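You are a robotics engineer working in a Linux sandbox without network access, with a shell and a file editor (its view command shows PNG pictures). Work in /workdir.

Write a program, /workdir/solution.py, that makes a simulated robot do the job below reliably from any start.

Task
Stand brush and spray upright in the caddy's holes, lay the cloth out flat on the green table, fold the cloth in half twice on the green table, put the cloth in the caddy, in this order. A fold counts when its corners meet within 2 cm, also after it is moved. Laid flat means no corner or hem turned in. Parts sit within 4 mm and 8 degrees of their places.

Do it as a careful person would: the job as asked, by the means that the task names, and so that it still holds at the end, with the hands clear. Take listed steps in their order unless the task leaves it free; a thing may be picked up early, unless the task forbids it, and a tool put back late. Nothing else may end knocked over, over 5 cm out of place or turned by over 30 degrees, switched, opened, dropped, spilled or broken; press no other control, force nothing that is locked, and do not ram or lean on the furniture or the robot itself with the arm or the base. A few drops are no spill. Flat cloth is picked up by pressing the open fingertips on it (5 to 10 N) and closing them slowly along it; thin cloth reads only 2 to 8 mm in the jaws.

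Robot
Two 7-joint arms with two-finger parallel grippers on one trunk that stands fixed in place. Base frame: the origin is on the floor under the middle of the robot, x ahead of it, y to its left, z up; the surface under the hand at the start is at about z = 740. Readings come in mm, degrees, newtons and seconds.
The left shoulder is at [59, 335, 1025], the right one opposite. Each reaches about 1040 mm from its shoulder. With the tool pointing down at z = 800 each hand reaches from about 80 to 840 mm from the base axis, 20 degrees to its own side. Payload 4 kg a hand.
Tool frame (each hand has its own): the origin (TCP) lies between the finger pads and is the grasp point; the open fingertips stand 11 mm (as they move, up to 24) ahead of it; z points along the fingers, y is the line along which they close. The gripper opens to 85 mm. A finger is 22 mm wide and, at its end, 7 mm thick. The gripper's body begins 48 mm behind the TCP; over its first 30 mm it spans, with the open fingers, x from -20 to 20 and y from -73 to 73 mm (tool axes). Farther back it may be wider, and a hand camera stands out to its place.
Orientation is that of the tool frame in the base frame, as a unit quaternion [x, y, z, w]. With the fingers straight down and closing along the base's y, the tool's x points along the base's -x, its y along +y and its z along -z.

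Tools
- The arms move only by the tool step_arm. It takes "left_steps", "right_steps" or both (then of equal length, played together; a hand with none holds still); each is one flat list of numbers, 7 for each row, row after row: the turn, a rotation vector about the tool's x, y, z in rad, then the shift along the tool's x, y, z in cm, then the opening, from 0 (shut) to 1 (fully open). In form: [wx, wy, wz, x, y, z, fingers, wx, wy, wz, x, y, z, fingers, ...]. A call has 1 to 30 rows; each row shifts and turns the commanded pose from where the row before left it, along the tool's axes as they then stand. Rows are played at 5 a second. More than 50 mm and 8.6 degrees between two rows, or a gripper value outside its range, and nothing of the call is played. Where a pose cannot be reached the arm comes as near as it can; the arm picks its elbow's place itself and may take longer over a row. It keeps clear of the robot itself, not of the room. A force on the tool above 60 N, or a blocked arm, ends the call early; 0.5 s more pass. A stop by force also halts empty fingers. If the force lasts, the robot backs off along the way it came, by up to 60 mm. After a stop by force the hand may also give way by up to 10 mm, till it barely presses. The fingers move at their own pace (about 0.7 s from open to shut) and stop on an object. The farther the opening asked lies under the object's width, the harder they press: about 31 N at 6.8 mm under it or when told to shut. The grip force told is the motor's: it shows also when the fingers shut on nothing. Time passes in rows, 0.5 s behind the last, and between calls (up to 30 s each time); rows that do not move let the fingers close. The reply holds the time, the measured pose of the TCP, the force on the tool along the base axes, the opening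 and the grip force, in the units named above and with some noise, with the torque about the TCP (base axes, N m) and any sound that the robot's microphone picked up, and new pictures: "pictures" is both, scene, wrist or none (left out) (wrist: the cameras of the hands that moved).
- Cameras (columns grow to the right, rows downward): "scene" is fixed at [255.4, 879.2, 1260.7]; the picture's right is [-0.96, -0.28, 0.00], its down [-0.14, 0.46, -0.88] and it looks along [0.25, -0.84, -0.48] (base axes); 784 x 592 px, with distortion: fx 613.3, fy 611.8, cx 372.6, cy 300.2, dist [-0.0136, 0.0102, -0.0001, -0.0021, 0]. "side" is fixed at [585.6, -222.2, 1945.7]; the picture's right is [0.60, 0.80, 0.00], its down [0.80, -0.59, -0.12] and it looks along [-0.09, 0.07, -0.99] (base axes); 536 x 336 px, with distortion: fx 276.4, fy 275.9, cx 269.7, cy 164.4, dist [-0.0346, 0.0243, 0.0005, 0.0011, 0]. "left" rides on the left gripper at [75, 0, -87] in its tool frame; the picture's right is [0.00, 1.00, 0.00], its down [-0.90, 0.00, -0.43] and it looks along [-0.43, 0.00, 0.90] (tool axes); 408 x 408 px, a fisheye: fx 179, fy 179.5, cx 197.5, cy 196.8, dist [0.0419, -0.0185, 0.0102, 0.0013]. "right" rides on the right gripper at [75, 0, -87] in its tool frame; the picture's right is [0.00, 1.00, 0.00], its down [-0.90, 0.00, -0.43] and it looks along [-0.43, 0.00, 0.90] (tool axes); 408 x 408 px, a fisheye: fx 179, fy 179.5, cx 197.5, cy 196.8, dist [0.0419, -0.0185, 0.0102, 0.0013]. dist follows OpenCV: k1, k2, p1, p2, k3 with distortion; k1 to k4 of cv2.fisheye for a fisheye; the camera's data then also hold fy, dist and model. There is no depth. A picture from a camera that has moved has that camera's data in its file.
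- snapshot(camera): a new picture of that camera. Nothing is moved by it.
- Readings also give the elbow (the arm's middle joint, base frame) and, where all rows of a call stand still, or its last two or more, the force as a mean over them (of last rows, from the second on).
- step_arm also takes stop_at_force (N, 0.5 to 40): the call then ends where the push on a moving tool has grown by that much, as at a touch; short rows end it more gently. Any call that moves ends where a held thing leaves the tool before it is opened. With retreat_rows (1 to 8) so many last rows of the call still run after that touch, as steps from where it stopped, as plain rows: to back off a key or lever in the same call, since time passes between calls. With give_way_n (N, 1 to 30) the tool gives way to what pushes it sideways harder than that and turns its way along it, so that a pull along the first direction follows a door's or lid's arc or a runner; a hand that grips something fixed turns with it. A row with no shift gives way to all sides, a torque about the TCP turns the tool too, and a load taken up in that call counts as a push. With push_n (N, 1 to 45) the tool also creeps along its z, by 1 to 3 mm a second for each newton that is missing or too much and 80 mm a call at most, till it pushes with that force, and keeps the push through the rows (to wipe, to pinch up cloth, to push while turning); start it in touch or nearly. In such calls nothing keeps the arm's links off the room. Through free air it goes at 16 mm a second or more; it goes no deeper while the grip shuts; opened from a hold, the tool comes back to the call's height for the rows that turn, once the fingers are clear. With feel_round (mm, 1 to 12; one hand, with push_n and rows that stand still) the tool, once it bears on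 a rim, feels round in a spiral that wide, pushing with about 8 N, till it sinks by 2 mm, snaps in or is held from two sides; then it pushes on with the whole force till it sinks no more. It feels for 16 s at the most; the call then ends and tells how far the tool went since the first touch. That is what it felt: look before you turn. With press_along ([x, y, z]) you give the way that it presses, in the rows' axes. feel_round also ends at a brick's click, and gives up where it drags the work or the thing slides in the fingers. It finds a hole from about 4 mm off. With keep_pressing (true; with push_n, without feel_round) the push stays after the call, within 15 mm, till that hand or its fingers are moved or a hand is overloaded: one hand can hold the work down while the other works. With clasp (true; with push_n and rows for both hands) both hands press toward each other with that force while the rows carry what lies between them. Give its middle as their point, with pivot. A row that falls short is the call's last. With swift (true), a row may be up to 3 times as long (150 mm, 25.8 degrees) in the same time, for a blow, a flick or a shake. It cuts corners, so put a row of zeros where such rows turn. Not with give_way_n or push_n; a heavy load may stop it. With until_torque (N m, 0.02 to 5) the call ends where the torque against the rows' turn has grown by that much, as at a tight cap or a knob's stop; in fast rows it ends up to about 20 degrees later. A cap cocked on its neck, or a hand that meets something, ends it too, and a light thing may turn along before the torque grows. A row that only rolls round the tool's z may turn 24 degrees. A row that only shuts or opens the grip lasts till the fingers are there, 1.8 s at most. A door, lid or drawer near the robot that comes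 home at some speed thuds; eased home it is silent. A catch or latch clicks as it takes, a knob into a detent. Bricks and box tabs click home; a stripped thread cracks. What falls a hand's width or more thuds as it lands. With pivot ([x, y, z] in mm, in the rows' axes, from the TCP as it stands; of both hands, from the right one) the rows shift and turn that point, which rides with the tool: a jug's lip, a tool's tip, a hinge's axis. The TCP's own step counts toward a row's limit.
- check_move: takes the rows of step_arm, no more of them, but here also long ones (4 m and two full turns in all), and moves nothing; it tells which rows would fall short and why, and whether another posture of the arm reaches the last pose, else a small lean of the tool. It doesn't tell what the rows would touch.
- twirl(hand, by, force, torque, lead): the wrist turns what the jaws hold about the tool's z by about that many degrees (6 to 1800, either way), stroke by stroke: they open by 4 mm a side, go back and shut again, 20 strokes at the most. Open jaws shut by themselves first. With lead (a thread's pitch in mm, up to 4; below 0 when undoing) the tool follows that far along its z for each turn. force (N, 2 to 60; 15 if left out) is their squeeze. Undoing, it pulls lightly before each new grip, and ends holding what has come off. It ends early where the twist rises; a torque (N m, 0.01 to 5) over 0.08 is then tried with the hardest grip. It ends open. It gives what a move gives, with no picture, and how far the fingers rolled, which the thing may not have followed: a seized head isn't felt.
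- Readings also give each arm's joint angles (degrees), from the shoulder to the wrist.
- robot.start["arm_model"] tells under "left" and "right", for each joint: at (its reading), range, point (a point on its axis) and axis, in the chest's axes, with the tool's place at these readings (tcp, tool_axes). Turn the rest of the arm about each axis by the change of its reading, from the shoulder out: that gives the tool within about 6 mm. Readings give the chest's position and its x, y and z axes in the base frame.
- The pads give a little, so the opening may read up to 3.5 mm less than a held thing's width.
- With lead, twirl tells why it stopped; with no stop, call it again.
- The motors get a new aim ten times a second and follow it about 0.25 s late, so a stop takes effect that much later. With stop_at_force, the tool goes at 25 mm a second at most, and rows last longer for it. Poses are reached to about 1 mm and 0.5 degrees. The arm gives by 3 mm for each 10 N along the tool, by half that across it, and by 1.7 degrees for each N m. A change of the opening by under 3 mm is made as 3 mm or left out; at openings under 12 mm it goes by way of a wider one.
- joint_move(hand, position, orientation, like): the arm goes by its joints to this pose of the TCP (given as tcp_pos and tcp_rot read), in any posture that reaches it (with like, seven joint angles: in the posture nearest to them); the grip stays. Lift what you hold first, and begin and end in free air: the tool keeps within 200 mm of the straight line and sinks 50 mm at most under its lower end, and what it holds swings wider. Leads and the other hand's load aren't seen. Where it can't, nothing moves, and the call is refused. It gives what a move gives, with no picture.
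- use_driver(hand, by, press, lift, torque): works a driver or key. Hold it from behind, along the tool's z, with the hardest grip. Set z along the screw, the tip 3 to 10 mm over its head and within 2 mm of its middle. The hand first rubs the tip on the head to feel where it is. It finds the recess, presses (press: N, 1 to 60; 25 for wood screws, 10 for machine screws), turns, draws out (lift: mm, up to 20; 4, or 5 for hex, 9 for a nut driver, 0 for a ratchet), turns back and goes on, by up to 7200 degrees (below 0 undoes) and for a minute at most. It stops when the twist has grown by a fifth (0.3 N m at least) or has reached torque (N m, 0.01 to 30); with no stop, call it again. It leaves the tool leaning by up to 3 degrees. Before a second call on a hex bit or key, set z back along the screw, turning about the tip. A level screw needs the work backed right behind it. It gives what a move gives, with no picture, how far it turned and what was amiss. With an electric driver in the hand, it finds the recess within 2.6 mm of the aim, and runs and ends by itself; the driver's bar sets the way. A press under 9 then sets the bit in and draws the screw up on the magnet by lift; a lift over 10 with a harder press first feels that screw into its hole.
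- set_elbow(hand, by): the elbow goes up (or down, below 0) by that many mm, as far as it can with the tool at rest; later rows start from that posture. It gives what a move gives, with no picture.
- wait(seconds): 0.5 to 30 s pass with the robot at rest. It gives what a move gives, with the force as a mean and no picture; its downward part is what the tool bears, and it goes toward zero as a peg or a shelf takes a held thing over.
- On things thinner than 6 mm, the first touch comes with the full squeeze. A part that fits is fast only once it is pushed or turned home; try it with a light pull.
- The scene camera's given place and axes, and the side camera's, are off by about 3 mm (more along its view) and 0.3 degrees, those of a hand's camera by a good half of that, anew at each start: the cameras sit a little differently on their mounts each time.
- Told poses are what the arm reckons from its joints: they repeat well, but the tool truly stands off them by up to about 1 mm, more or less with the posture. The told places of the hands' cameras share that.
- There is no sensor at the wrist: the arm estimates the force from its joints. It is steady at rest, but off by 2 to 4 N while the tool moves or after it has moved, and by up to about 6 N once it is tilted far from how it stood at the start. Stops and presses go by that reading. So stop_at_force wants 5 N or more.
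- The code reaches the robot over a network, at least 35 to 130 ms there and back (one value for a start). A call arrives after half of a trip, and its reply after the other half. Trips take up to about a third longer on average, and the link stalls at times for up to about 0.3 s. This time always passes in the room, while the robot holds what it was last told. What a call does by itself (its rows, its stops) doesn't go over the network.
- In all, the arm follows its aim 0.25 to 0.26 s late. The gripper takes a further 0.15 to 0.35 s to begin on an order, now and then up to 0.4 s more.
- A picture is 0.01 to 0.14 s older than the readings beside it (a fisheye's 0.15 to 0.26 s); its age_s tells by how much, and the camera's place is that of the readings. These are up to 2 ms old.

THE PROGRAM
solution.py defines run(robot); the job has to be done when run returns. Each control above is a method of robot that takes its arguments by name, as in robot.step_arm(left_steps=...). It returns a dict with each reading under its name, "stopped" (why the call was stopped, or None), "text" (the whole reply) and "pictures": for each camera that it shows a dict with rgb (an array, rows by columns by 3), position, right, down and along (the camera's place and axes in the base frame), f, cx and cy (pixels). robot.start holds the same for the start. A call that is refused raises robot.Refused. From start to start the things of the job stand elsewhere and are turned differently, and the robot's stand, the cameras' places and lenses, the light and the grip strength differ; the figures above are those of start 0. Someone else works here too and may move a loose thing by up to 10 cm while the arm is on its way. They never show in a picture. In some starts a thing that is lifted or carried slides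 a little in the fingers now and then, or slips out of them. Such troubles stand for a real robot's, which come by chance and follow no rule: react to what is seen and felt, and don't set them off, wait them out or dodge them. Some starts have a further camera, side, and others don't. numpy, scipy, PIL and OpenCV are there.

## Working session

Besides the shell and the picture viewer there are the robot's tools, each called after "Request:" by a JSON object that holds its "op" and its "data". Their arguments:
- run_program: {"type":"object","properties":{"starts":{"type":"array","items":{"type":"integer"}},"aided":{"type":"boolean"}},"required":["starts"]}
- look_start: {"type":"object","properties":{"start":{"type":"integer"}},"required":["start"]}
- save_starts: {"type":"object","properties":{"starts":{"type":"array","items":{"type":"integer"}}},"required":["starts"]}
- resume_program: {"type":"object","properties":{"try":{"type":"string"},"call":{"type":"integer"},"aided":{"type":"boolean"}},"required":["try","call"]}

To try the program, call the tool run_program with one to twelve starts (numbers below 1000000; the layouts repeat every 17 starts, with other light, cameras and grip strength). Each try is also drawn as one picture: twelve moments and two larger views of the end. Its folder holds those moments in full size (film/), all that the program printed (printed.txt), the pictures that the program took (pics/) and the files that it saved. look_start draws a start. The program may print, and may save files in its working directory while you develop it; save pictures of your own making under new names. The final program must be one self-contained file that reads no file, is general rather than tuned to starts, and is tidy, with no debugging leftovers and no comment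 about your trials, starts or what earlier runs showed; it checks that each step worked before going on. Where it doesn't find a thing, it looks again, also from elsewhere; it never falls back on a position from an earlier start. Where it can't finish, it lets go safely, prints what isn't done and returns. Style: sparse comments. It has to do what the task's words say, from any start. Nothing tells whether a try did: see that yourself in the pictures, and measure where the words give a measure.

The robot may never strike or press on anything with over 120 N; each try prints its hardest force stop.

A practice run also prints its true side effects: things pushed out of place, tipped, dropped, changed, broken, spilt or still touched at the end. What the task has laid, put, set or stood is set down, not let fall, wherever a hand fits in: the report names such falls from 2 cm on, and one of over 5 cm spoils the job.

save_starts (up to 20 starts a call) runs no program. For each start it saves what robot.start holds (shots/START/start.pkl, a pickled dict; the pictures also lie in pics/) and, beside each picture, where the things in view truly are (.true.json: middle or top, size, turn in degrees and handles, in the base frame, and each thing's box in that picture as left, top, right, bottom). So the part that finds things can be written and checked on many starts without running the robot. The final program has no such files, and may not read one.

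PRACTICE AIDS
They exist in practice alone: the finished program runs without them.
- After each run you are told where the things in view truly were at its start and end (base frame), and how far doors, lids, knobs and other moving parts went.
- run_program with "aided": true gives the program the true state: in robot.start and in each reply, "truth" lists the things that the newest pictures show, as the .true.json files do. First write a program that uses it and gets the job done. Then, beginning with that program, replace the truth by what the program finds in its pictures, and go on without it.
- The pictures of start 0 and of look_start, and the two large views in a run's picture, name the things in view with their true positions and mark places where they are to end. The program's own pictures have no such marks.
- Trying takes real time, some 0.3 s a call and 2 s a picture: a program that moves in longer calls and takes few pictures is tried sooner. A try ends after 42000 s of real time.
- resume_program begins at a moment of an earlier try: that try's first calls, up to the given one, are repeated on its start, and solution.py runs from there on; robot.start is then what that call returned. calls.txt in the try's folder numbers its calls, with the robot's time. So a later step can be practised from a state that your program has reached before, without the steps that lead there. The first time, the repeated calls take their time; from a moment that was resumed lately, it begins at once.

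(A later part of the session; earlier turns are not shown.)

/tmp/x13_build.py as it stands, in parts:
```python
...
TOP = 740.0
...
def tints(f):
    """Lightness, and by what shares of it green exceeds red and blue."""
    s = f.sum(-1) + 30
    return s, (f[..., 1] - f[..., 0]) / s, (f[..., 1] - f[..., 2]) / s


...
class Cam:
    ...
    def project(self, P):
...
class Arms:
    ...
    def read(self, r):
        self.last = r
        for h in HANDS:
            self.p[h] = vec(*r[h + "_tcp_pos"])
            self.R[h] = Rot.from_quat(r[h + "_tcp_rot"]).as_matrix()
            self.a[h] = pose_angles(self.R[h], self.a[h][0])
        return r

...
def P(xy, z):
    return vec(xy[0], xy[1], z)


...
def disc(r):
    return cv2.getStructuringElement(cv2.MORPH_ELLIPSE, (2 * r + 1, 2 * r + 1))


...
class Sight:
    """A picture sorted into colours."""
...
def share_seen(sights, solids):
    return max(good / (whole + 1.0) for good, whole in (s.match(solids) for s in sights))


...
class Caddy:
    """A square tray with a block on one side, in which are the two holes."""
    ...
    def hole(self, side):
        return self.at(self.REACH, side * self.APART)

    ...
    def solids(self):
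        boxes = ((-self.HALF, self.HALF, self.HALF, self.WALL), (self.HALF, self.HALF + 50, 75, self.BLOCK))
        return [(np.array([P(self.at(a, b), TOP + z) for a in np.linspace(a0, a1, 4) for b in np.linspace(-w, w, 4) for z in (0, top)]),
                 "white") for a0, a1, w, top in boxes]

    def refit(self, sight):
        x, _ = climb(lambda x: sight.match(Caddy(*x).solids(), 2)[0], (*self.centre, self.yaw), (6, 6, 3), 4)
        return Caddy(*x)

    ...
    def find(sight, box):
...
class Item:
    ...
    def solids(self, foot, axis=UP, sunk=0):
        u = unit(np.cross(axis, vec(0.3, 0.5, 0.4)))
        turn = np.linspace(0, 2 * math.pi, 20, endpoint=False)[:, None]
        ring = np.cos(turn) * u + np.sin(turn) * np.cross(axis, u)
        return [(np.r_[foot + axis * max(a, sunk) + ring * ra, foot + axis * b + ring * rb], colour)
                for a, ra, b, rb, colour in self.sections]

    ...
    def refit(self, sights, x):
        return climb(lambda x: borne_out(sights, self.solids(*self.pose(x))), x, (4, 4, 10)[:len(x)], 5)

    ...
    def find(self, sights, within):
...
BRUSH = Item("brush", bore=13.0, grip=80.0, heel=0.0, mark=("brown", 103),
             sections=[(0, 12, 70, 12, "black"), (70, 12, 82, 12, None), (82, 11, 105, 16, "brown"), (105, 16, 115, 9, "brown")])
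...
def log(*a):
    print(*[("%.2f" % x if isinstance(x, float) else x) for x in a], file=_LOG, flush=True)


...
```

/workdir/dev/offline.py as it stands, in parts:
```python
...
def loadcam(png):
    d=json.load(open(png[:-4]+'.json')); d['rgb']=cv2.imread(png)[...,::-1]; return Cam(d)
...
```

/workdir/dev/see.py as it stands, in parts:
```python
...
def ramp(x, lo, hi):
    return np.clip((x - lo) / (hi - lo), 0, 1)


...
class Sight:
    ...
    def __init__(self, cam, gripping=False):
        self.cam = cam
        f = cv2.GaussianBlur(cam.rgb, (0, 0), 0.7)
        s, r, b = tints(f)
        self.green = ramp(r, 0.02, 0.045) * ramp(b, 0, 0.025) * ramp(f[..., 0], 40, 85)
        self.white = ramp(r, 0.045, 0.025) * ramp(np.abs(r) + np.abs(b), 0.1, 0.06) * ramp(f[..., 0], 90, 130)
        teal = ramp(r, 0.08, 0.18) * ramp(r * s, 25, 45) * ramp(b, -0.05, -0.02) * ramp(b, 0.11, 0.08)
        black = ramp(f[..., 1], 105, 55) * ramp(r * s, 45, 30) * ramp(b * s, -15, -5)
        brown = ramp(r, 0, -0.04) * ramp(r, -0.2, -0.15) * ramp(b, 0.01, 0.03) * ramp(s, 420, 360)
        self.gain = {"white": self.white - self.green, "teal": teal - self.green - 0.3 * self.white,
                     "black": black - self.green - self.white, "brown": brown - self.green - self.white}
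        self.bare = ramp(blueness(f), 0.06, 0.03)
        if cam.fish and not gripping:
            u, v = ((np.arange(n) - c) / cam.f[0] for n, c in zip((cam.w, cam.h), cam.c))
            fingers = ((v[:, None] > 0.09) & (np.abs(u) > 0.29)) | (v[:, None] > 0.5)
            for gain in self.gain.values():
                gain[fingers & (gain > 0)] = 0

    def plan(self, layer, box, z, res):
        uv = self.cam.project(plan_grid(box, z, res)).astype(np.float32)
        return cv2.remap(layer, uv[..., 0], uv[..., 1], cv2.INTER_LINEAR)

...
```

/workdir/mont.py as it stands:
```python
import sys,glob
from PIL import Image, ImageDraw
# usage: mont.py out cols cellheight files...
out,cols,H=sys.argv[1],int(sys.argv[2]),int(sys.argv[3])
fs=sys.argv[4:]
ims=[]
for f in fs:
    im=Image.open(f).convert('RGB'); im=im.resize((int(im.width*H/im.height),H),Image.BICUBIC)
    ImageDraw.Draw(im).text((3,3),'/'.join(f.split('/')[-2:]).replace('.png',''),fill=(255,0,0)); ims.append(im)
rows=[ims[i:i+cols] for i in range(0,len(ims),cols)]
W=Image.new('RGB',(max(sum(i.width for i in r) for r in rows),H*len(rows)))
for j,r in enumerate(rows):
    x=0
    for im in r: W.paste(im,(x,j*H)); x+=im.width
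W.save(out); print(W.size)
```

View /tmp/m.png

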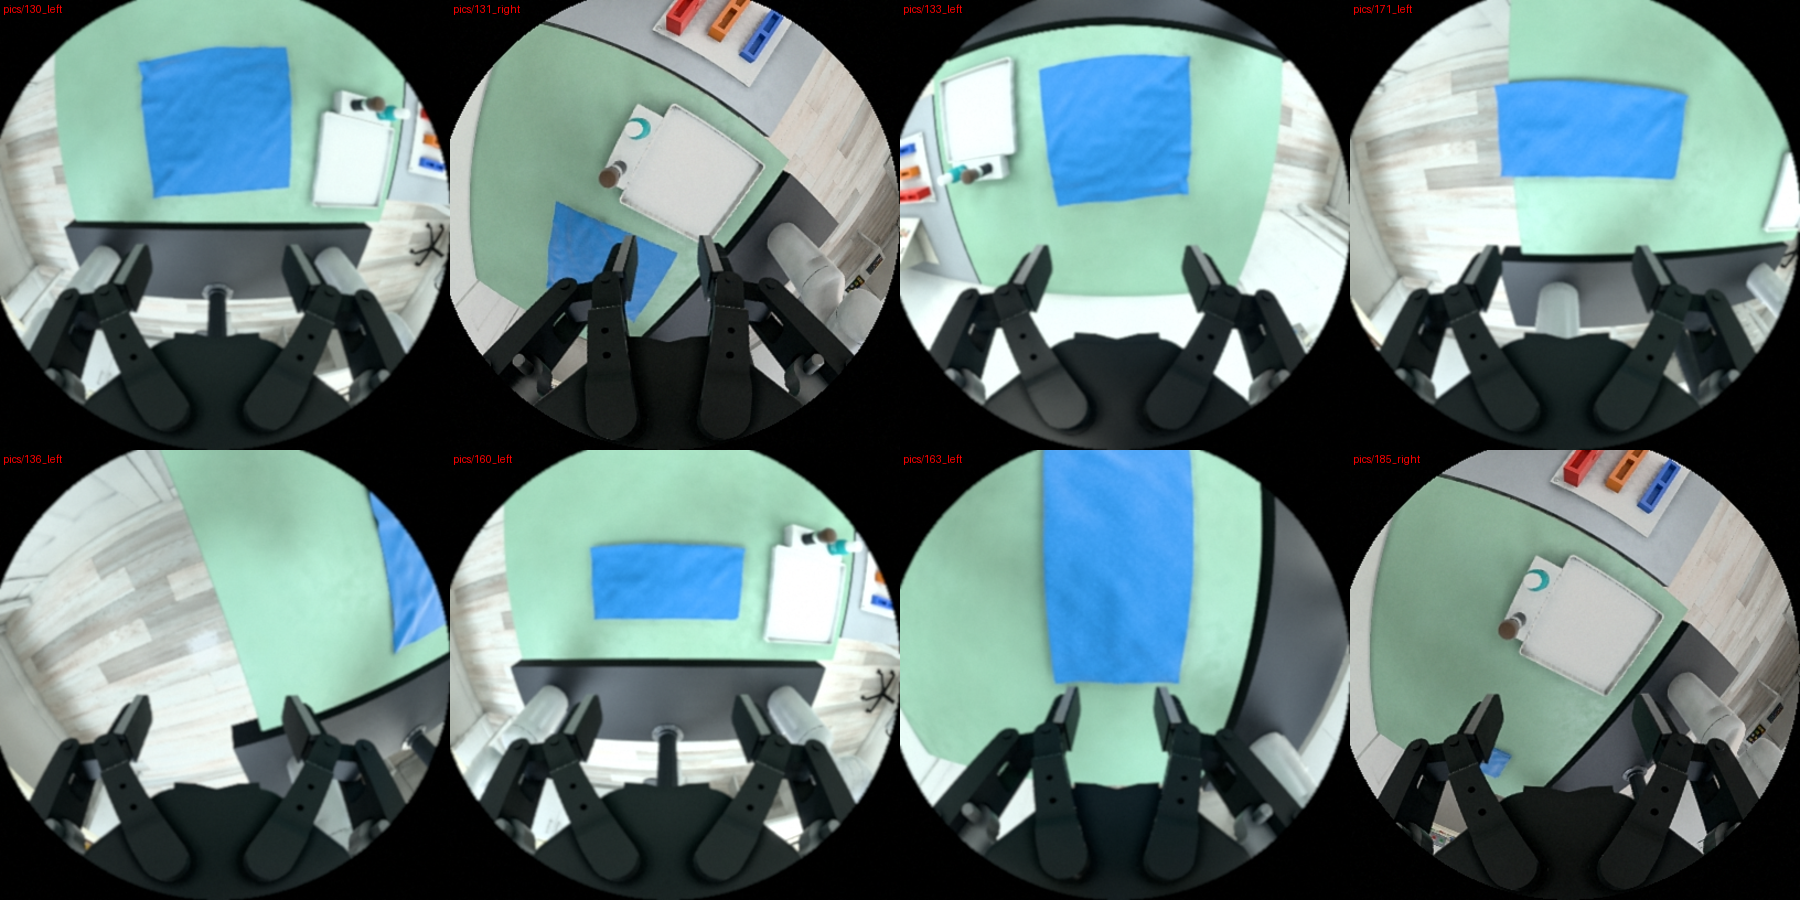

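```bash
cd /workdir; grep -n -B9 -A6 -E "pinched (2|3)[0-9]\.[0-9]" runs/045_start*/log.txt | cut -c6-290 | head -80; cat dev/offline.py dev/t7.py
```

```text
045_start94/log.txt-167-  #140 t=278.1  | l [430.5, 378.0, 811.1] F[-0.4, -0.1, -0.7] w49.7 g0.0 j[-18, 31, -14, 118, 14, 32, 84]
045_start94/log.txt-168-  #141 t=281.6  | l [355.2, 308.2, 983.0] F[-0.9, -0.8, -0.6] w85.3 g0.1 j[-1, 3, -6, 116, 1, 61, -5] | r [400.7, -330.0, 1039.8] F[1.0, -1.4, 0.1] w83.7 g0.1 j[-5, 6, -5, 102, 0, 73, -61]
045_start94/log.txt-169-== 13 overhang call=142 t=281.6 real=2089 true [[360, 423, 744], [362, 419, 738], [368, 413, 764], [367, 423, 752]] top 764.0 open 0.27
045_start94/log.txt-170-     area 0.267 whole True [[362.  264.6] a88 r[157, 157] b2.7 w0.94] [[516.9 265.7] a88 r[157, 157] b3.0 w0.92] [[515.8 426.2] a88 r[25, 157] b5.0 w0.18] [[361.3 422.3] a86 r[157, 133] b3.2 w0.88]
045_start94/log.txt-171-   over 27 25:4 21:-2 15:24 25:12
045_start94/log.txt-172-  #143 t=286.2  | l [426.2, 413.7, 738.1] F[-0.4, 0.1, -1.7] w62.1 g0.1 j[-53, 82, -11, 77, -34, 89, 68] | r [301.0, -559.7, 1070.9] F[-0.7, -1.8, 0.2] w83.7 g0.0 j[-28, 3, 17, 99, -1, 78, -45]
045_start94/log.txt-173-  #144 t=287.8  | l [426.0, 421.2, 732.4] F[-4.1, -15.5, -24.4] w31.6 g22.9 j[-53, 81, -11, 77, -34, 88, 68]
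045_start94/log.txt-174-   peek scooped 145 [[360.0, 424.0, 747.0], [362.0, 420.0, 739.0], [370.0, 412.0, 765.0], [367.0, 423.0, 755.0]] top 765.00 tip [ 300.6 -560.  1047. ]
045_start94/log.txt-175-  #146 t=298.6  | l [426.1, 421.2, 732.4] F[-3.9, -15.3, -24.4] w31.6 g22.6 j[-53, 81, -11, 77, -34, 88, 68]
045_start94/log.txt:176:   pinched 31.6:22
045_start94/log.txt-177-  #147 t=301.7  | l [430.3, 297.3, 972.7] F[-1.0, 0.0, -1.6] w0.0 g18.5 j[-16, 16, -5, 107, -22, 64, 23]
045_start94/log.txt-178-  #148 t=305.0  | l [347.9, -117.1, 950.7] F[-0.9, -0.8, -1.2] w0.0 g18.7 j[32, 24, -18, 105, -26, 32, -28]
045_start94/log.txt-179-   peek hung 149 [[358.0, 422.0, 743.0], [362.0, 419.0, 737.0], [369.0, 417.0, 762.0], [365.0, 424.0, 751.0]] top 762.00 tip [ 300.5 -559.9 1046.9]
045_start94/log.txt-180-   peek in 151 [[358.0, 422.0, 743.0], [362.0, 419.0, 737.0], [369.0, 417.0, 762.0], [365.0, 424.0, 751.0]] top 762.00 tip [ 300.5 -559.9 1046.9]
045_start94/log.txt-181-  #152 t=308.1  | l [347.1, -90.7, 998.2] F[-0.9, -0.5, -2.2] w25.9 g0.0 j[29, 18, -17, 104, -25, 40, -28]
045_start94/log.txt-182-  #153 t=311.5  | l [400.5, 329.7, 1041.8] F[-0.9, -0.4, -0.8] w25.9 g0.0 j[9, 5, 10, 102, -1, 73, -59] | r [270.5, -329.8, 1073.3] F[-0.7, -1.3, 1.1] w83.7 g0.1 j[-4, -14, -3, 113, -1, 81, 2]

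045_start99/log.txt-277-  #227 t=476.3  | l [354.6, 258.0, 982.3] F[0.6, -1.2, -0.4] w85.2 g0.1 j[15, 4, 2, 115, 0, 61, -13] | r [399.9, -329.5, 1039.8] F[-0.9, -0.4, -0.2] w26.4 g0.1 j[-31, 8, -35, 101, 4, 73, 115]
045_start99/log.txt-278-== 24 overhang call=228 t=476.3 real=4181 true [[344, 52, 741], [364, 354, 753], [361, 374, 737], [346, 60, 741]] top 754.0 open 0.5
045_start99/log.txt-279-     area 0.553 whole True [[344.7  52.1] a91 r[157, 309] b3.5 w0.85] [[501.4  49.2] a88 r[309, 157] b2.1 w0.98] [[511.5 366.6] a92 r[153, 309] b0.7 w0.96] [[360.9 373.1] a98 r[41, 157] b1.8 w0.47]
045_start99/log.txt-280-   over 27 6:13 26:-3
045_start99/log.txt-281-  #229 t=480.7  | l [399.3, 362.8, 898.1] F[-0.1, 0.0, 0.2] w70.8 g0.1 j[-29, 36, 12, 109, -42, 77, 67] | r [339.2, -500.3, 1058.4] F[1.6, 1.3, -1.3] w62.4 g0.1 j[-42, 4, -11, 101, 0, 76, 24]
045_start99/log.txt-282-  #230 t=484.9  | l [427.3, 364.1, 737.3] F[-0.4, -0.5, 3.4] w59.6 g0.1 j[-41, 79, 3, 85, -48, 90, 80] | r [300.3, -609.8, 1071.1] F[-0.3, -0.2, -0.7] w83.2 g0.1 j[-46, 8, 3, 93, 0, 79, -40]
045_start99/log.txt-283-  #231 t=486.5  | l [427.7, 370.4, 731.8] F[-3.2, -18.3, -20.1] w30.8 g27.1 j[-41, 79, 4, 85, -48, 90, 80]
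045_start99/log.txt-284-   peek scooped 232 [[344.0, 52.0, 741.0], [364.0, 354.0, 754.0], [360.0, 375.0, 738.0], [346.0, 60.0, 741.0]] top 754.00 tip [ 300.6 -610.  1046.8]
045_start99/log.txt-285-  #233 t=497.4  | l [427.7, 370.4, 731.8] F[-3.1, -18.2, -20.2] w30.8 g27.4 j[-41, 79, 4, 85, -48, 90, 80]
045_start99/log.txt:286:   pinched 30.8:27
045_start99/log.txt-287-   depth 25.44
045_start99/log.txt-288-  #234 t=501.8  | l [418.5, 105.0, 826.0] F[0.6, 0.1, -0.2] w2.4 g26.7 j[50, 34, 24, 108, -16, 43, -16]
045_start99/log.txt-289-  #235 t=503.2  | l [418.1, 81.0, 780.4] F[0.6, -0.8, -1.4] w2.4 g27.2 j[59, 45, 27, 101, -12, 45, -26]
045_start99/log.txt-290-  #236 t=505.1  | l [417.5, 66.7, 771.4] F[0.1, -2.4, -0.2] w2.4 g26.4 j[72, 71, 37, 69, -1, 84, -43]
045_start99/log.txt-291-   peek down 237 [[346.0, 57.0, 741.0], [358.0, 86.0, 745.0], [352.0, 73.0, 758.0], [347.0, 65.0, 741.0]] top 768.00 tip [ 300.2 -610.  1047. ]
045_start99/log.txt-292-  #238 t=507.5  | l [415.9, 24.6, 806.8] F[-1.0, -0.1, 0.1] w15.6 g0.1 j[72, 70, 36, 59, 0, 94, -43]
import json,glob,sys,os,pickle
for f in ('base','motion','geom','shape','see'): exec(open(f'/workdir/dev/{f}.py').read())
np.set_printoptions(precision=1, suppress=True, linewidth=200)
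def loadcam(png):
    d=json.load(open(png[:-4]+'.json')); d['rgb']=cv2.imread(png)[...,::-1]; return Cam(d)
def truth(s):
    T={}
    for f in glob.glob(f'/workdir/shots/{s}/pics/*.true.json'):
        for t in json.load(open(f))['things']:
            if 'centre' in t or t['name']!='caddy': T[t['name']]=t
    return T
def pic_of(d,call):
    snaps=[int(l.split()[0]) for l in open(d+'/calls.txt') if l.strip().endswith('snapshot')]
    pics=[p for p in sorted(glob.glob(d+'/pics/*.png'),key=lambda p:int(os.path.basename(p).split('_')[0])) if not os.path.basename(p).startswith('000')]
    return pics[snaps.index(call)]
import re
def surveys(d,tags='first|end\\d|relay-?1|wipe|halve|quarter|stow'):
    """(number, tag, cam, box, true corners, open) of each survey in a run folder"""
    L=open(d+'/log.txt').read()
    e=[int(x) for x in re.search(r'table \((.*?)\)',L).group(1).split(',')]
    snaps=[int(l.split()[0]) for l in open(d+'/calls.txt') if l.strip().endswith('snapshot')]
    pics=[p for p in sorted(glob.glob(d+'/pics/*.png'),key=lambda p:int(os.path.basename(p).split('_')[0])) if not os.path.basename(p).startswith('000')]
    for m in re.finditer(r'== (\d+) (%s) call=(\d+) .*true (\[.*\]\]) top (\S+) open (\S+)'%tags,L):
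        k=max(i for i,x in enumerate(snaps) if x<=int(m.group(3)))
        yield m.group(1),m.group(2),pics[k-1],(e[0]-40,e[1],e[2],e[3]+40),np.array(eval(m.group(4)),float),float(m.group(6))
exec(open('/workdir/dev/offline.py').read())
def left_edge(cam, x, y):
    box, res = (x - 120, x + 120, y - 20, y + 20), 0.5
    _, r, b = tints(plan_view(cam, box, TOP, res))
    fall = -ndimage.gaussian_filter1d(np.median(r + b, 0), 3, order=1, mode="nearest")
    return box[2] + res * np.argmax(fall)
def left_edge2(cam, x, y):
    box, res = (x - 120, x + 120, y - 20, y + 20), 0.5
    f = np.median(plan_view(cam, box, TOP, res), 0)
    fall = np.linalg.norm(ndimage.gaussian_filter1d(f, 3, axis=0, order=1, mode="nearest"), axis=1)
    return box[2] + res * np.argmax(fall)
for d in sorted(glob.glob('/workdir/runs/03[0167]_start*')):
    L=open(d+'/log.txt').read()
    m=re.search(r'table \((.*?)\).*true \[(.*?)\]',L)
    if not m: continue
    e=[int(x) for x in m.group(1).split(',')]; tl=float(m.group(2).split(',')[1])+440
    pics=sorted(glob.glob(d+'/pics/*_left.png'),key=lambda p:int(os.path.basename(p).split('_')[0]))
    out=[]
    for p in pics[1:]:
        j=json.load(open(p[:-4]+'.json'))
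        if j['position'][2]>1100 and j['along'][2]<-0.85 and len(out)<5:
            c=loadcam(p); out.append('%+.1f/%+.1f@%d'%(left_edge(c,430,e[3])-tl,left_edge2(c,430,e[3])-tl,tl-j['position'][1]))
    print(d[-11:],e[3]-tl,*out)
c=loadcam('/workdir/runs/043_start76/pics/149_left.png'); print(left_edge(c,630,400),left_edge2(c,630,400),left_edge2(c,290,400))
```

```bash
cd /workdir; cut -c1-250 runs/045_start97/log.txt; ls runs/045_start97/pics
```

```text
  #1 t=2.8 {'hand': 'left', 'by': 200} | l [553.5, 295.2, 990.3] F[-0.4, -0.2, 1.6] w85.0 g0.0 j[-6, 29, -16, 80, 8, 72, 169] left hand out of reach, approached as far as the arm can: row 1
  #2 t=5.6 {'hand': 'right', 'by': 200} | r [494.0, -226.4, 1064.9] F[1.3, -0.3, 1.3] w85.0 g0.0 j[11, 19, -4, 80, 1, 81, 166] right hand out of reach, approached as far as the arm can: row 1
  #3 t=10.0  | l [524.8, 205.1, 1061.1] F[2.2, -1.6, -0.4] w85.0 g0.1 j[23, 24, 12, 74, -5, 83, 26] | r [512.6, -236.1, 1094.9] F[0.0, 0.6, -1.0] w85.0 g0.1 j[28, 21, 25, 72, -8, 88, 33]
  #4 t=14.4  | l [499.5, 124.6, 1123.5] F[-0.2, 1.2, 0.7] w85.0 g0.1 j[46, 26, 38, 62, -16, 96, -103] | r [529.3, -245.3, 1122.3] F[0.8, -1.5, 0.8] w85.0 g0.0 j[38, 27, 51, 65, -21, 97, -83]
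table (184, 880, -486, 402) caddy [ 347.2 -331.5] 0.00 {1: np.float64(11.0), -1: np.float64(14.5)} true [535.0, -40.0, 740.0] [370.0, -330.0, 757.0]
== 01 brush call=7 t=14.4 real=42 true [[433, 142, 741], [360, 154, 741], [239, 211, 745], [413, 182, 767]] top 800.0 open 0.2
  #8 t=18.9  | r [763.3, -208.7, 910.4] F[-1.8, 0.6, 1.5] w85.0 g0.0 j[20, 63, 35, 29, -26, 86, -44]
   hover brush [ 763.4 -209.3] -> [ 757.1 -208.5] true ([755.0, -209.0, 797.0], 0)
  #10 t=20.4  | r [757.5, -208.4, 889.7] F[0.5, 0.7, 2.3] w52.5 g0.1 j[22, 62, 35, 36, -25, 81, -42]
  #11 t=23.7 {'stop_at_force': 9} | r [756.9, -208.3, 820.1] F[0.7, 0.0, 0.4] w52.5 g0.1 j[23, 66, 36, 43, -28, 72, -40]
   at grip [ 757.1 -208.5] -> [ 756.5 -208.8] 0.78 true ([755.0, -209.0, 797.0], 0)
  #13 t=25.7  | r [756.9, -208.9, 819.8] F[-1.0, 0.1, 0.5] w27.6 g36.6 j[23, 66, 36, 43, -28, 72, -41]
   gripped [ 756.9 -208.9  819.8] -> [ 756.1 -208.3  740. ] true ([756.0, -209.0, 798.0], 0)
  #15 t=29.4  | r [479.5, -235.4, 867.7] F[1.1, -0.7, -0.3] w28.3 g36.8 j[53, 39, 54, 104, -28, 55, -78]
   slip [ 1.5 -3. ] 0.80 ([480.0, -234.0, 844.0], 0)
   hole [ 479.8 -291.5] -> [ 478.6 -290.1] 12.25 0.43 true [ 477.5 -290. ] ([480.0, -234.0, 844.0], 0)
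  #17 t=31.2  | r [478.2, -291.4, 868.1] F[1.2, -0.3, -0.9] w28.3 g37.1 j[47, 37, 55, 107, -28, 52, -70]
  #18 t=33.9 {'stop_at_force': 6} | r [478.8, -292.4, 825.3] F[-1.3, 0.3, 2.3] w28.3 g36.3 j[44, 41, 51, 110, -32, 46, -68] stopped in row 2 (right hand): the force on the tool changed by as much as was asked; the commanded pose now lies on the row's
   seat height 1.51 at [ 0.5 -0.6]
  #19 t=37.5  | r [478.2, -292.2, 920.1] F[0.4, 0.6, 0.5] w85.0 g0.1 j[50, 33, 58, 103, -22, 60, -74]
   in hole? brush -0.97 ([479.0, -291.0, 801.0], 0)
  #21 t=39.7  | l [499.6, 124.7, 1123.5] F[2.0, -0.9, -0.1] w85.0 g0.0 j[46, 26, 38, 62, -16, 96, -103] | r [530.2, -244.8, 1123.1] F[1.1, 0.2, 0.6] w85.0 g0.0 j[42, 29, 59, 65, -25, 98, -80]
  #25 t=42.0  | l [590.2, 184.6, 1122.5] F[-0.6, -1.5, -0.7] w85.0 g0.1 j[29, 37, 36, 44, -22, 104, -94] | r [620.2, -185.1, 1123.3] F[-0.5, -0.1, 1.3] w85.0 g0.1 j[28, 44, 52, 33, -36, 111, -91]
  #29 t=44.7  | l [410.3, 76.0, 1122.3] F[2.2, 0.3, 1.4] w85.0 g0.0 j[60, 18, 36, 74, -10, 91, -116] | r [439.4, -294.9, 1122.4] F[0.4, 0.1, -1.5] w85.0 g0.1 j[54, 14, 64, 84, -12, 90, -80]
  #33 t=47.1  | l [500.3, 125.1, 1123.2] F[-0.7, -0.2, 0.2] w85.0 g0.0 j[45, 26, 36, 63, -15, 96, -103] | r [530.1, -246.1, 1123.0] F[1.2, -1.1, 0.4] w85.0 g0.0 j[42, 29, 60, 65, -26, 98, -80]
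TROUBLE the brush is not to be seen
  #37 t=49.5  | l [399.4, 330.0, 1040.5] F[3.1, -0.8, 0.3] w85.0 g0.0 j[32, 5, 36, 103, -4, 73, -55] | r [400.0, -329.4, 1040.1] F[-0.3, -0.6, 1.0] w85.0 g0.1 j[50, 7, 58, 103, -6, 73, -52]
end real 154.93 t 49.50 done 0
000_left.json
000_left.png
000_right.json
000_right.png
000_scene.json
000_scene.png
000_side.json
000_side.png
007_right.json
007_right.png
008_left.json
008_left.png
009_scene.json
009_scene.png
011_right.json
011_right.png
015_right.json
015_right.png
018_right.json
018_right.png
020_right.json
020_right.png
026_right.json
026_right.png
028_right.json
028_right.png
029_left.json
029_left.png
030_scene.json
030_scene.png
032_right.json
032_right.png
033_left.json
033_left.png
034_scene.json
034_scene.png
036_right.json
036_right.png
037_left.json
037_left.png
038_scene.json
038_scene.png
040_right.json
040_right.png
041_left.json
041_left.png
042_scene.json
042_scene.png
```

```bash
cd /workdir; grep -h "edge" runs/045_start*/log.txt | tr '\n' ' '; cat runs/045_start97/calls.txt | sed -n 15,30p; d=runs/045_start97/pics; python3 mont.py /tmp/m.png 4 450 $d/007_right.png $d/020_right.png $d/026_right.png $d/028_right.png $d/029_left.png $d/032_right.png $d/036_right.png runs/045_start89/pics/00[5-8]_right.png
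```

```text
   edge 2.8    edge 1.3    edge 2.4    edge 0.8    edge -0.8    edge -0.6    edge -1.8    edge 0.1    edge -1.4    edge -1.9 15 29.4 s step_arm
16 29.5 s snapshot
17 31.2 s step_arm
18 33.9 s step_arm
19 37.5 s step_arm
20 37.6 s snapshot
21 39.7 s step_arm
22 39.8 s snapshot
23 39.9 s snapshot
24 40.0 s snapshot
25 42.0 s step_arm
26 42.1 s snapshot
27 42.2 s snapshot
28 42.3 s snapshot
29 44.7 s step_arm
30 44.8 s snapshot
(1800, 900)
```

View /tmp/m.png

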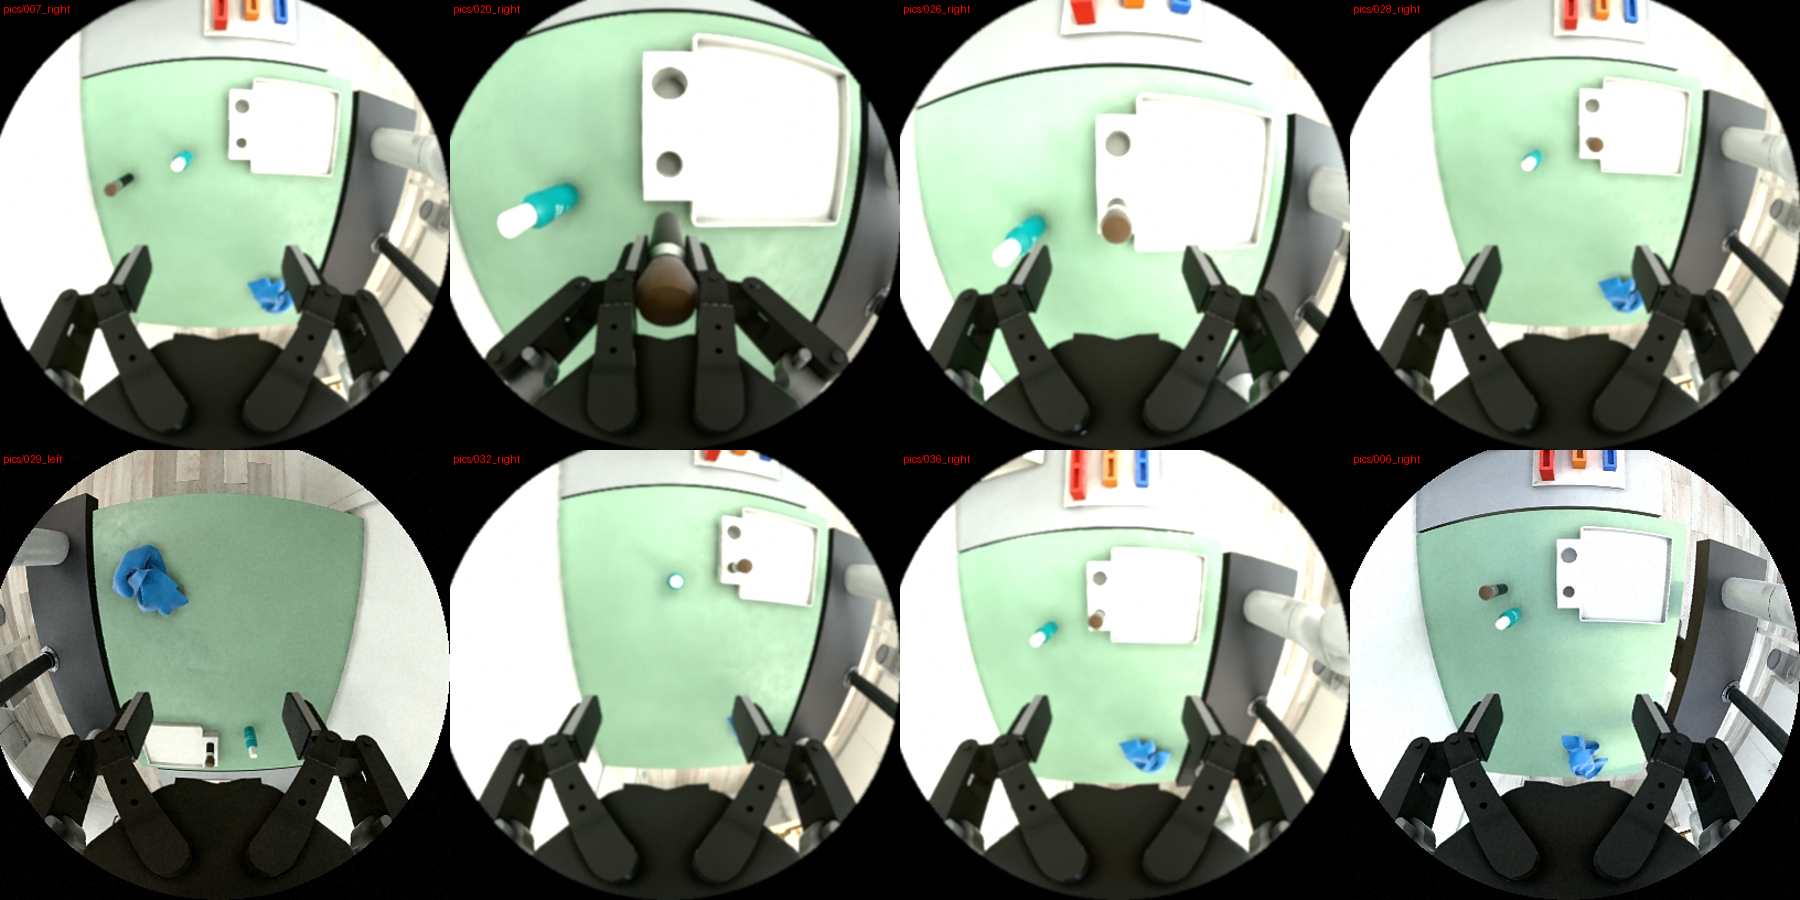

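```bash
cd /workdir; cat > /tmp/t97.py <<'E'
exec(open('/workdir/dev/offline.py').read())
ims=[]
for n in ('026','028','032','036'):
    cam=loadcam(f'runs/045_start97/pics/{n}_right.png'); s=Sight(cam)
    c0=Caddy(347.2,-331.5,0); c=c0.refit(s)
    print(n,cam.p,share_seen([s],c0.solids()),c.centre,c.yaw,share_seen([s],c.solids()), cam.rgb.max((0,1)))
    f=Caddy.find(s,(184,880,-486,402)); print('   find',f and (f.centre,f.yaw))
    for k in (c0,c):
        sol=BRUSH.solids(P(k.hole(1),TOP+4),sunk=30); print('   ',share_seen([s],sol))
    ims.append(np.vstack([np.clip(cam.rgb,0,255).astype(np.uint8)[...,::-1],cv2.merge([(255*x).astype(np.uint8) for x in (s.white,s.green,np.clip(s.gain['brown'],0,1))])]))
cv2.imwrite('/tmp/m.png',np.hstack(ims))
E
python3 /tmp/t97.py
```

```text
026 [ 478.1 -354.2 1017.5] 0.9254418919545082 [ 347.9 -364.5] 0.75 0.9363455789577753 [166.4 166.4 166.4]
   find (array([ 451. , -404.5]), np.float64(121.125))
    0.33200733881118166
    -0.963498441876936
028 [ 529.7 -320.8 1210.6] 0.9752541348868552 [ 347.9 -332.2] 0.0 0.973031884901144 [174.8 174.8 174.8]
   find (array([ 346.5, -331.5]), np.float64(-0.75))
    0.17154538660598842
    0.17691308183297233
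032 [ 620.2 -260.6 1210.7] 0.9472180485780014 [ 345.7 -333. ] 0.375 0.9531111493793928 [177. 177. 177.]
   find (array([ 345. , -332.2]), np.float64(0.0))
    0.14217910686655127
    0.1070411033760215
036 [ 439.5 -370.2 1210. ] 0.9811775651738971 [ 347.9 -333. ] 0.0 0.980632513491183 [170.7 170.7 170.7]
   find (array([ 348., -333.]), np.float64(0.0))
    0.08117236260172377
    0.08984382163281907
```

View /tmp/m.png

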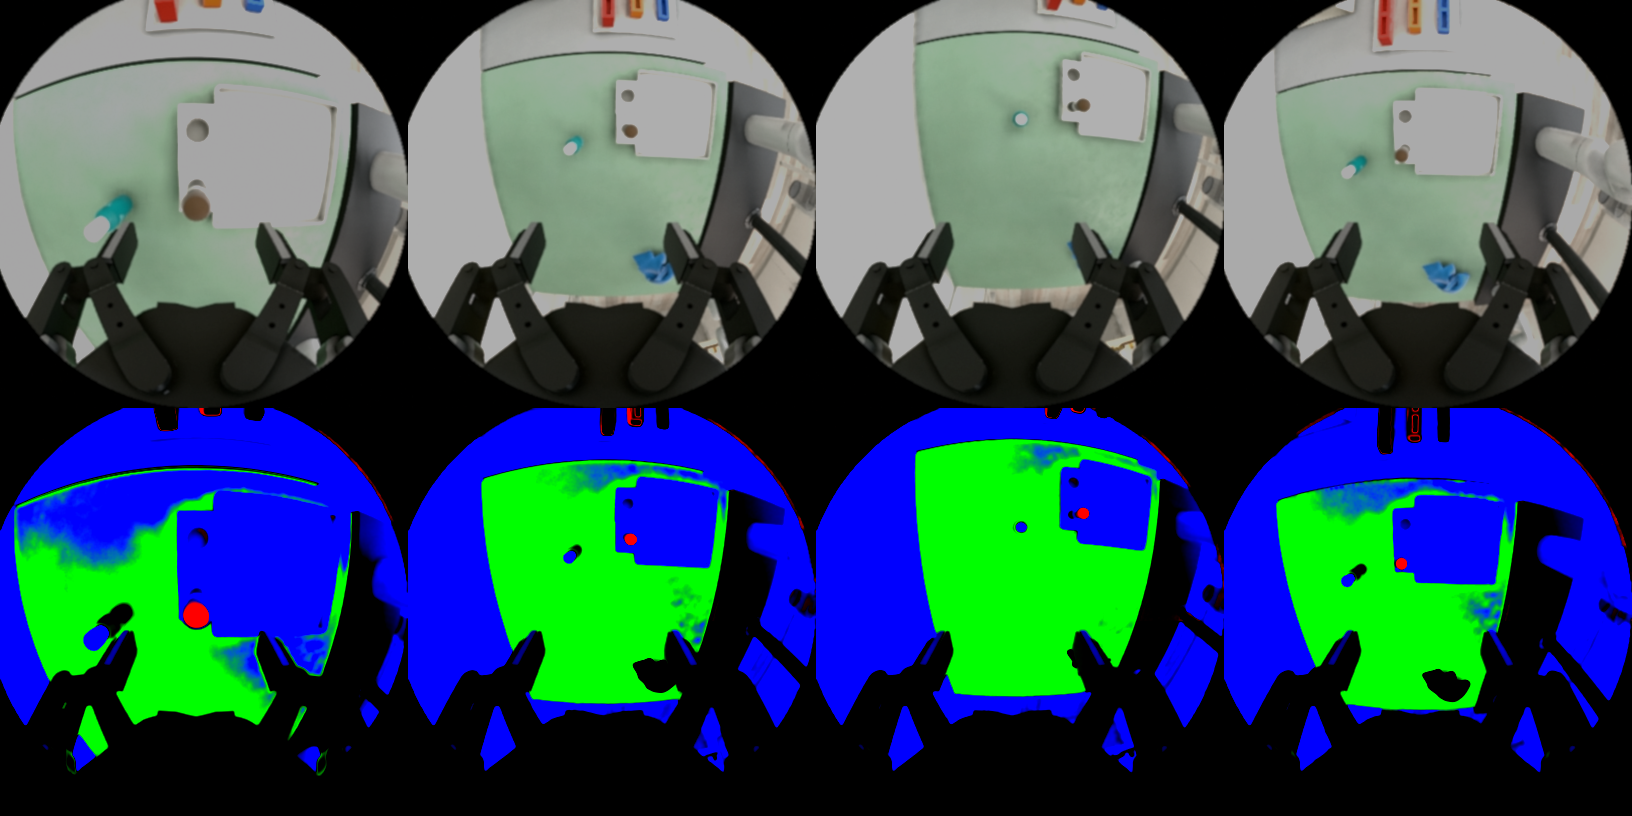

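```bash
cd /workdir; ls runs/045_start89/pics | head -16 | tr '\n' ' '; cat > /tmp/t89.py <<'E'
exec(open('/workdir/dev/offline.py').read())
ims=[]
for p in ('runs/045_start89/pics/006_right.png','runs/045_start89/pics/007_left.png','runs/045_start97/pics/026_right.png'):
    cam=loadcam(p); s=Sight(cam); _,r,b=tints(cv2.GaussianBlur(cam.rgb,(0,0),0.7))
    g=lambda x:cv2.applyColorMap(np.clip(x*255/0.2+64,0,255).astype(np.uint8),cv2.COLORMAP_JET)
    ims.append(np.hstack([np.clip(cam.rgb,0,255).astype(np.uint8)[...,::-1],cv2.merge([(255*x).astype(np.uint8) for x in (s.white,s.green,np.clip(s.gain['brown'],0,1))]),g(r),g(b)]))
    for xy in ((260,0),(280,100),(300,300),(500,0),(800,0),(600,-450),(340,-330)):
        u,v=cam.project(P(xy,TOP)).astype(int); 
        if 0<u<408 and 0<v<408: print(xy,cam.rgb[v,u],'%.3f %.3f'%(r[v,u],b[v,u]))
cv2.imwrite('/tmp/m.png',np.vstack(ims))
E
python3 /tmp/t89.py
```

```text
000_left.json 000_left.png 000_right.json 000_right.png 000_scene.json 000_scene.png 000_side.json 000_side.png 006_right.json 006_right.png 007_left.json 007_left.png 008_scene.json 008_scene.png 010_right.json 010_right.png (260, 0) [191.7 193.6 176.9] 0.002 0.028
(280, 100) [32.1 39.  34.9] 0.054 0.036
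(300, 300) [187.4 193.6 169.3] 0.010 0.041
(500, 0) [151.8 177.8 143.5] 0.052 0.069
(800, 0) [123.2 152.6 123.8] 0.067 0.064
(600, -450) [147.5 177.  148.1] 0.057 0.056
(340, -330) [193.6 193.6 191.3] 0.000 0.003
(260, 0) [175.5 193.1 161.3] 0.030 0.056
(280, 100) [158.3 183.9 148.4] 0.048 0.067
(300, 300) [192.6 193.1 175.7] 0.002 0.030
(500, 0) [156.7 180.  147.7] 0.047 0.063
(800, 0) [128.9 155.7 128.7] 0.061 0.061
(600, -450) [146.9 174.5 143.9] 0.056 0.062
(340, -330) [193.1 193.1 193.1] 0.000 0.001
(260, 0) [35.5 35.9 31.4] 0.002 0.036
(280, 100) [34.9 35.2 30.7] 0.005 0.035
(300, 300) [34.2 35.2 30.1] 0.006 0.037
(500, 0) [65.7 78.9 63.5] 0.056 0.064
(800, 0) [12.7 12.4  6.7] -0.003 0.098
(600, -450) [156.3 166.4 159. ] 0.019 0.014
(340, -330) [166.4 166.4 166.4] -0.000 -0.000
```

View /tmp/m.png

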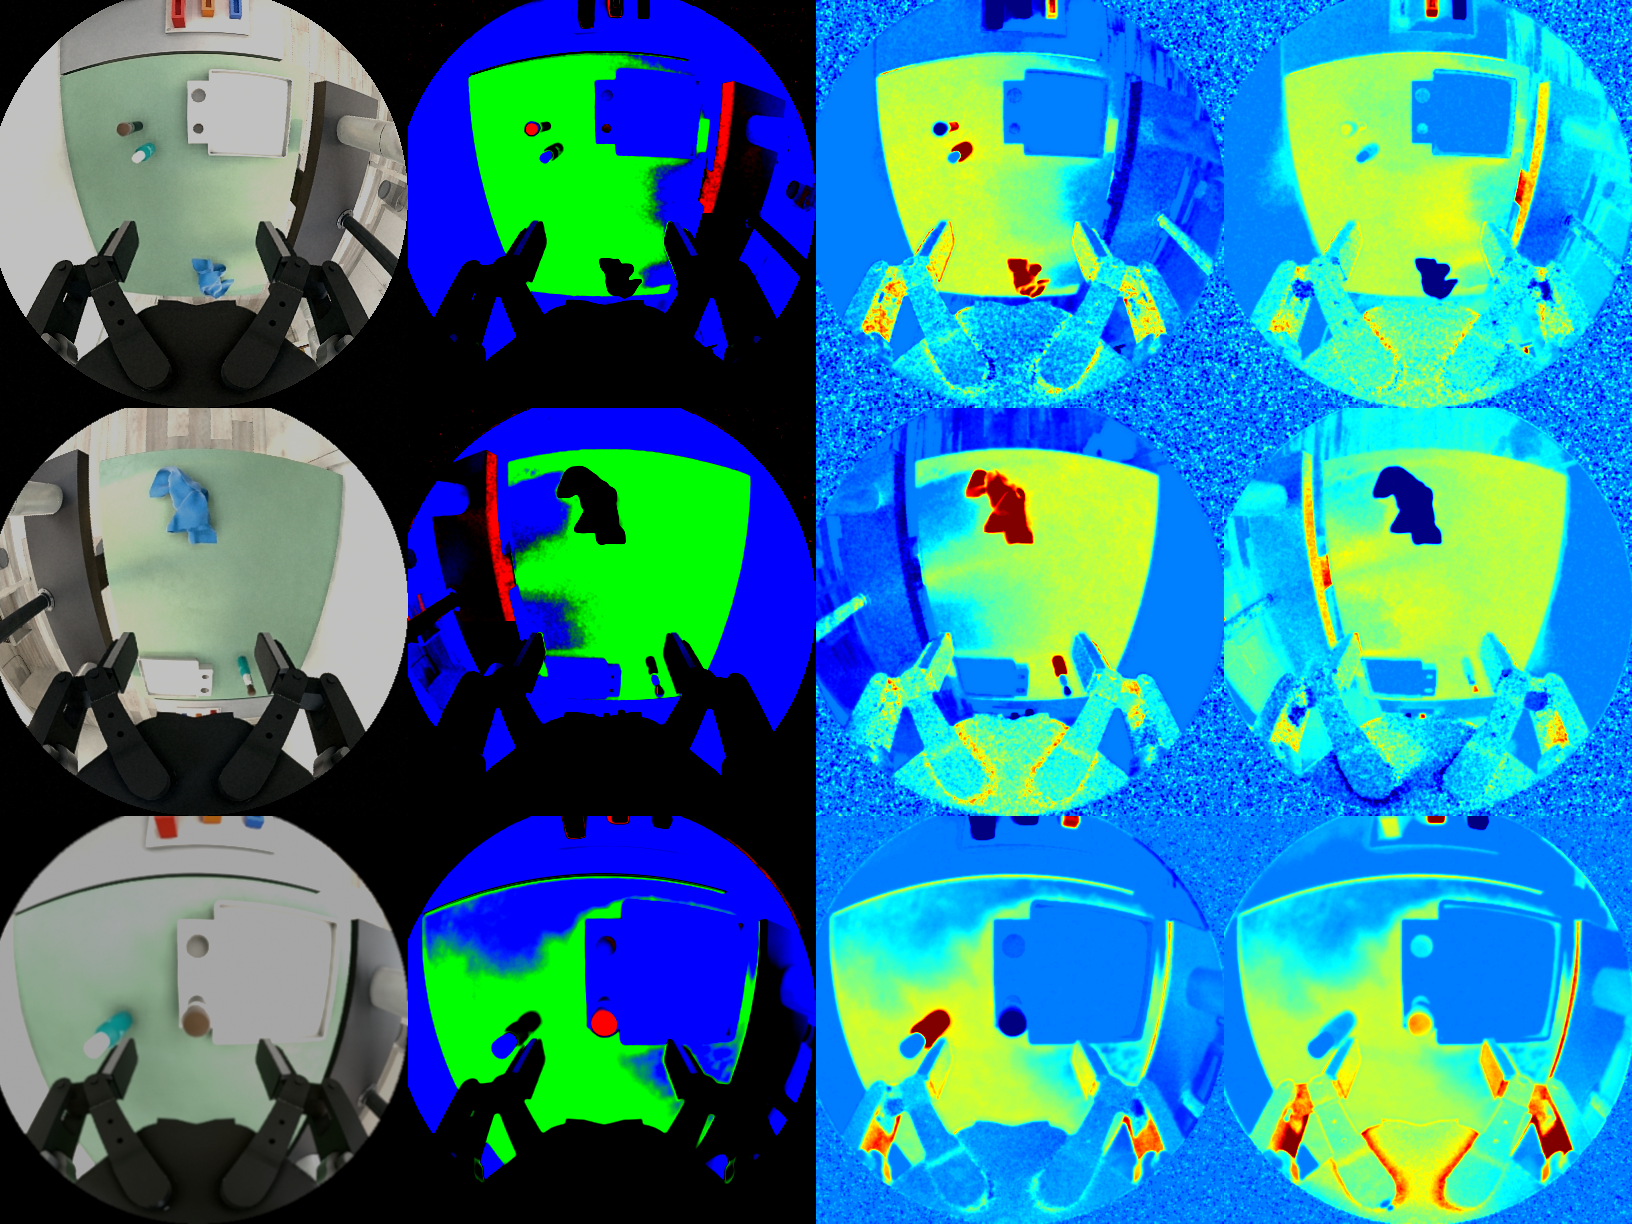

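```bash
cd /workdir; mkdir -p dev/old/r045b; cp dev/*.py dev/old/r045b/; python3 - <<'E'
import re
p='dev/see.py'; s=open(p).read()
s=s.replace('''        self.white = ramp(r, 0.045, 0.025) * ramp(np.abs(r) + np.abs(b), 0.1, 0.06) * ramp(f[..., 0], 90, 130)
''','''        self.white = ramp(r, 0.045, 0.025) * ramp(np.abs(r) + np.abs(b), 0.1, 0.06) * ramp(f[..., 0], 90, 130)
        glare = f[..., 1] > 0.985 * f.max()
        self.green[glare] = (ramp(r, 0.006, 0.018) * ramp(b, 0.003, 0.012))[glare]
        self.white[glare] = ramp(np.abs(r) + np.abs(b), 0.03, 0.012)[glare]
''')
open(p,'w').write(s)
E
cat > /tmp/tt.py <<'E'
exec(open('/workdir/dev/offline.py').read())
from multiprocessing import Pool
def ft(sights,share):
    box, res = (100, 1150, -750, 750), 4
    green = np.max([s.plan(s.green, box, TOP, res) for s in sights], 0) > 0.6
    green = cv2.morphologyEx(green.astype(np.uint8), cv2.MORPH_OPEN, disc(2))
    n, labels, stats, _ = cv2.connectedComponentsWithStats(green)
    green = labels == 1 + np.argmax(stats[1:, 4])
    xs, ys = (np.flatnonzero(n > share * n.max()) * res for n in (green.sum(1), green.sum(0)))
    return np.array([box[0] + int(xs[0]), box[0] + int(xs[-1]), box[2] + int(ys[0]), box[2] + int(ys[-1])])
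def one(d):
    L=open(d+'/log.txt').read()
    m=re.search(r'table \((.*?)\).*true \[(.*?)\] \[(.*?)\]',L)
    if not m: return
    c=np.array(eval(m.group(2))); t=np.array([c[0]-345,c[0]+345,c[1]-440,c[1]+440])
    if c[0]==0: return
    pics=[p for p in sorted(glob.glob(d+'/pics/*.png'),key=lambda p:int(os.path.basename(p).split('_')[0])) if not os.path.basename(p).startswith('000')]
    S=[Sight(loadcam(p)) for p in pics[:2]]
    e=ft(S,0.08); cd=Caddy.find(S[0],tuple(e))
    return f"{d[-12:]} {ft(S,0.3)-t} {e-t} caddy {cd and cd.centre-c[:2]+(190,290)} {cd and cd.yaw} {cd and round(share_seen(S[:1],cd.solids()),2)}"
with Pool(8) as P_: 
    for r in P_.map(one,sorted(glob.glob('/workdir/runs/0[234]*_start*'))):
        if r: print(r)
E
nproc; time python3 /tmp/tt.py; python3 /tmp/t97.py
```

```text
2
026 [ 478.1 -354.2 1017.5] 0.9237981875979685 [ 347.9 -331.5] 0.0 0.9223822926740882 [166.4 166.4 166.4]
   find (array([ 359.5, -357.5]), np.float64(-92.625))
    0.3322148502421107
    0.3324492448224234
028 [ 529.7 -320.8 1210.6] 0.9596913978447797 [ 349.4 -330. ] 0.0 0.9634027896448756 [174.8 174.8 174.8]
   find (array([ 348., -330.]), np.float64(0.0))
    0.17154538660598842
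    0.17696896969353998
032 [ 620.2 -260.6 1210.7] 0.9343892296716587 [ 346.4 -330.8] 0.0 0.9373090870587298 [177. 177. 177.]
   find (array([ 345.7, -330.8]), np.float64(0.375))
    0.14217910686655127
    0.1342121647677811
036 [ 439.5 -370.2 1210. ] 0.973178140573735 [ 348.7 -331.5] -0.75 0.9751543464577035 [170.7 170.7 170.7]
   find (array([ 349.5, -331.5]), np.float64(0.0))
    0.0812169205804767
    0.09200591063948702multiprocessing.pool.RemoteTraceback: 
"""
Traceback (most recent call last):
  File "/tmp/tt.py", line 12, in one
    L=open(d+'/log.txt').read()
      ~~~~^^^^^^^^^^^^^^
FileNotFoundError: [Errno 2] No such file or directory: '/workdir/runs/046_start97/log.txt'
"""

The above exception was the direct cause of the following exception:

Traceback (most recent call last):
  File "/tmp/tt.py", line 22, in <module>
    for r in P_.map(one,sorted(glob.glob('/workdir/runs/0[234]*_start*'))):
             ~~~~~~^^^^^^^^^^^^^^^^^^^^^^^^^^^^^^^^^^^^^^^^^^^^^^^^^^^^^^^
FileNotFoundError: [Errno 2] No such file or directory: '/workdir/runs/046_start97/log.txt'

real	0m17.631s
user	0m33.250s
sys	0m0.847s
```

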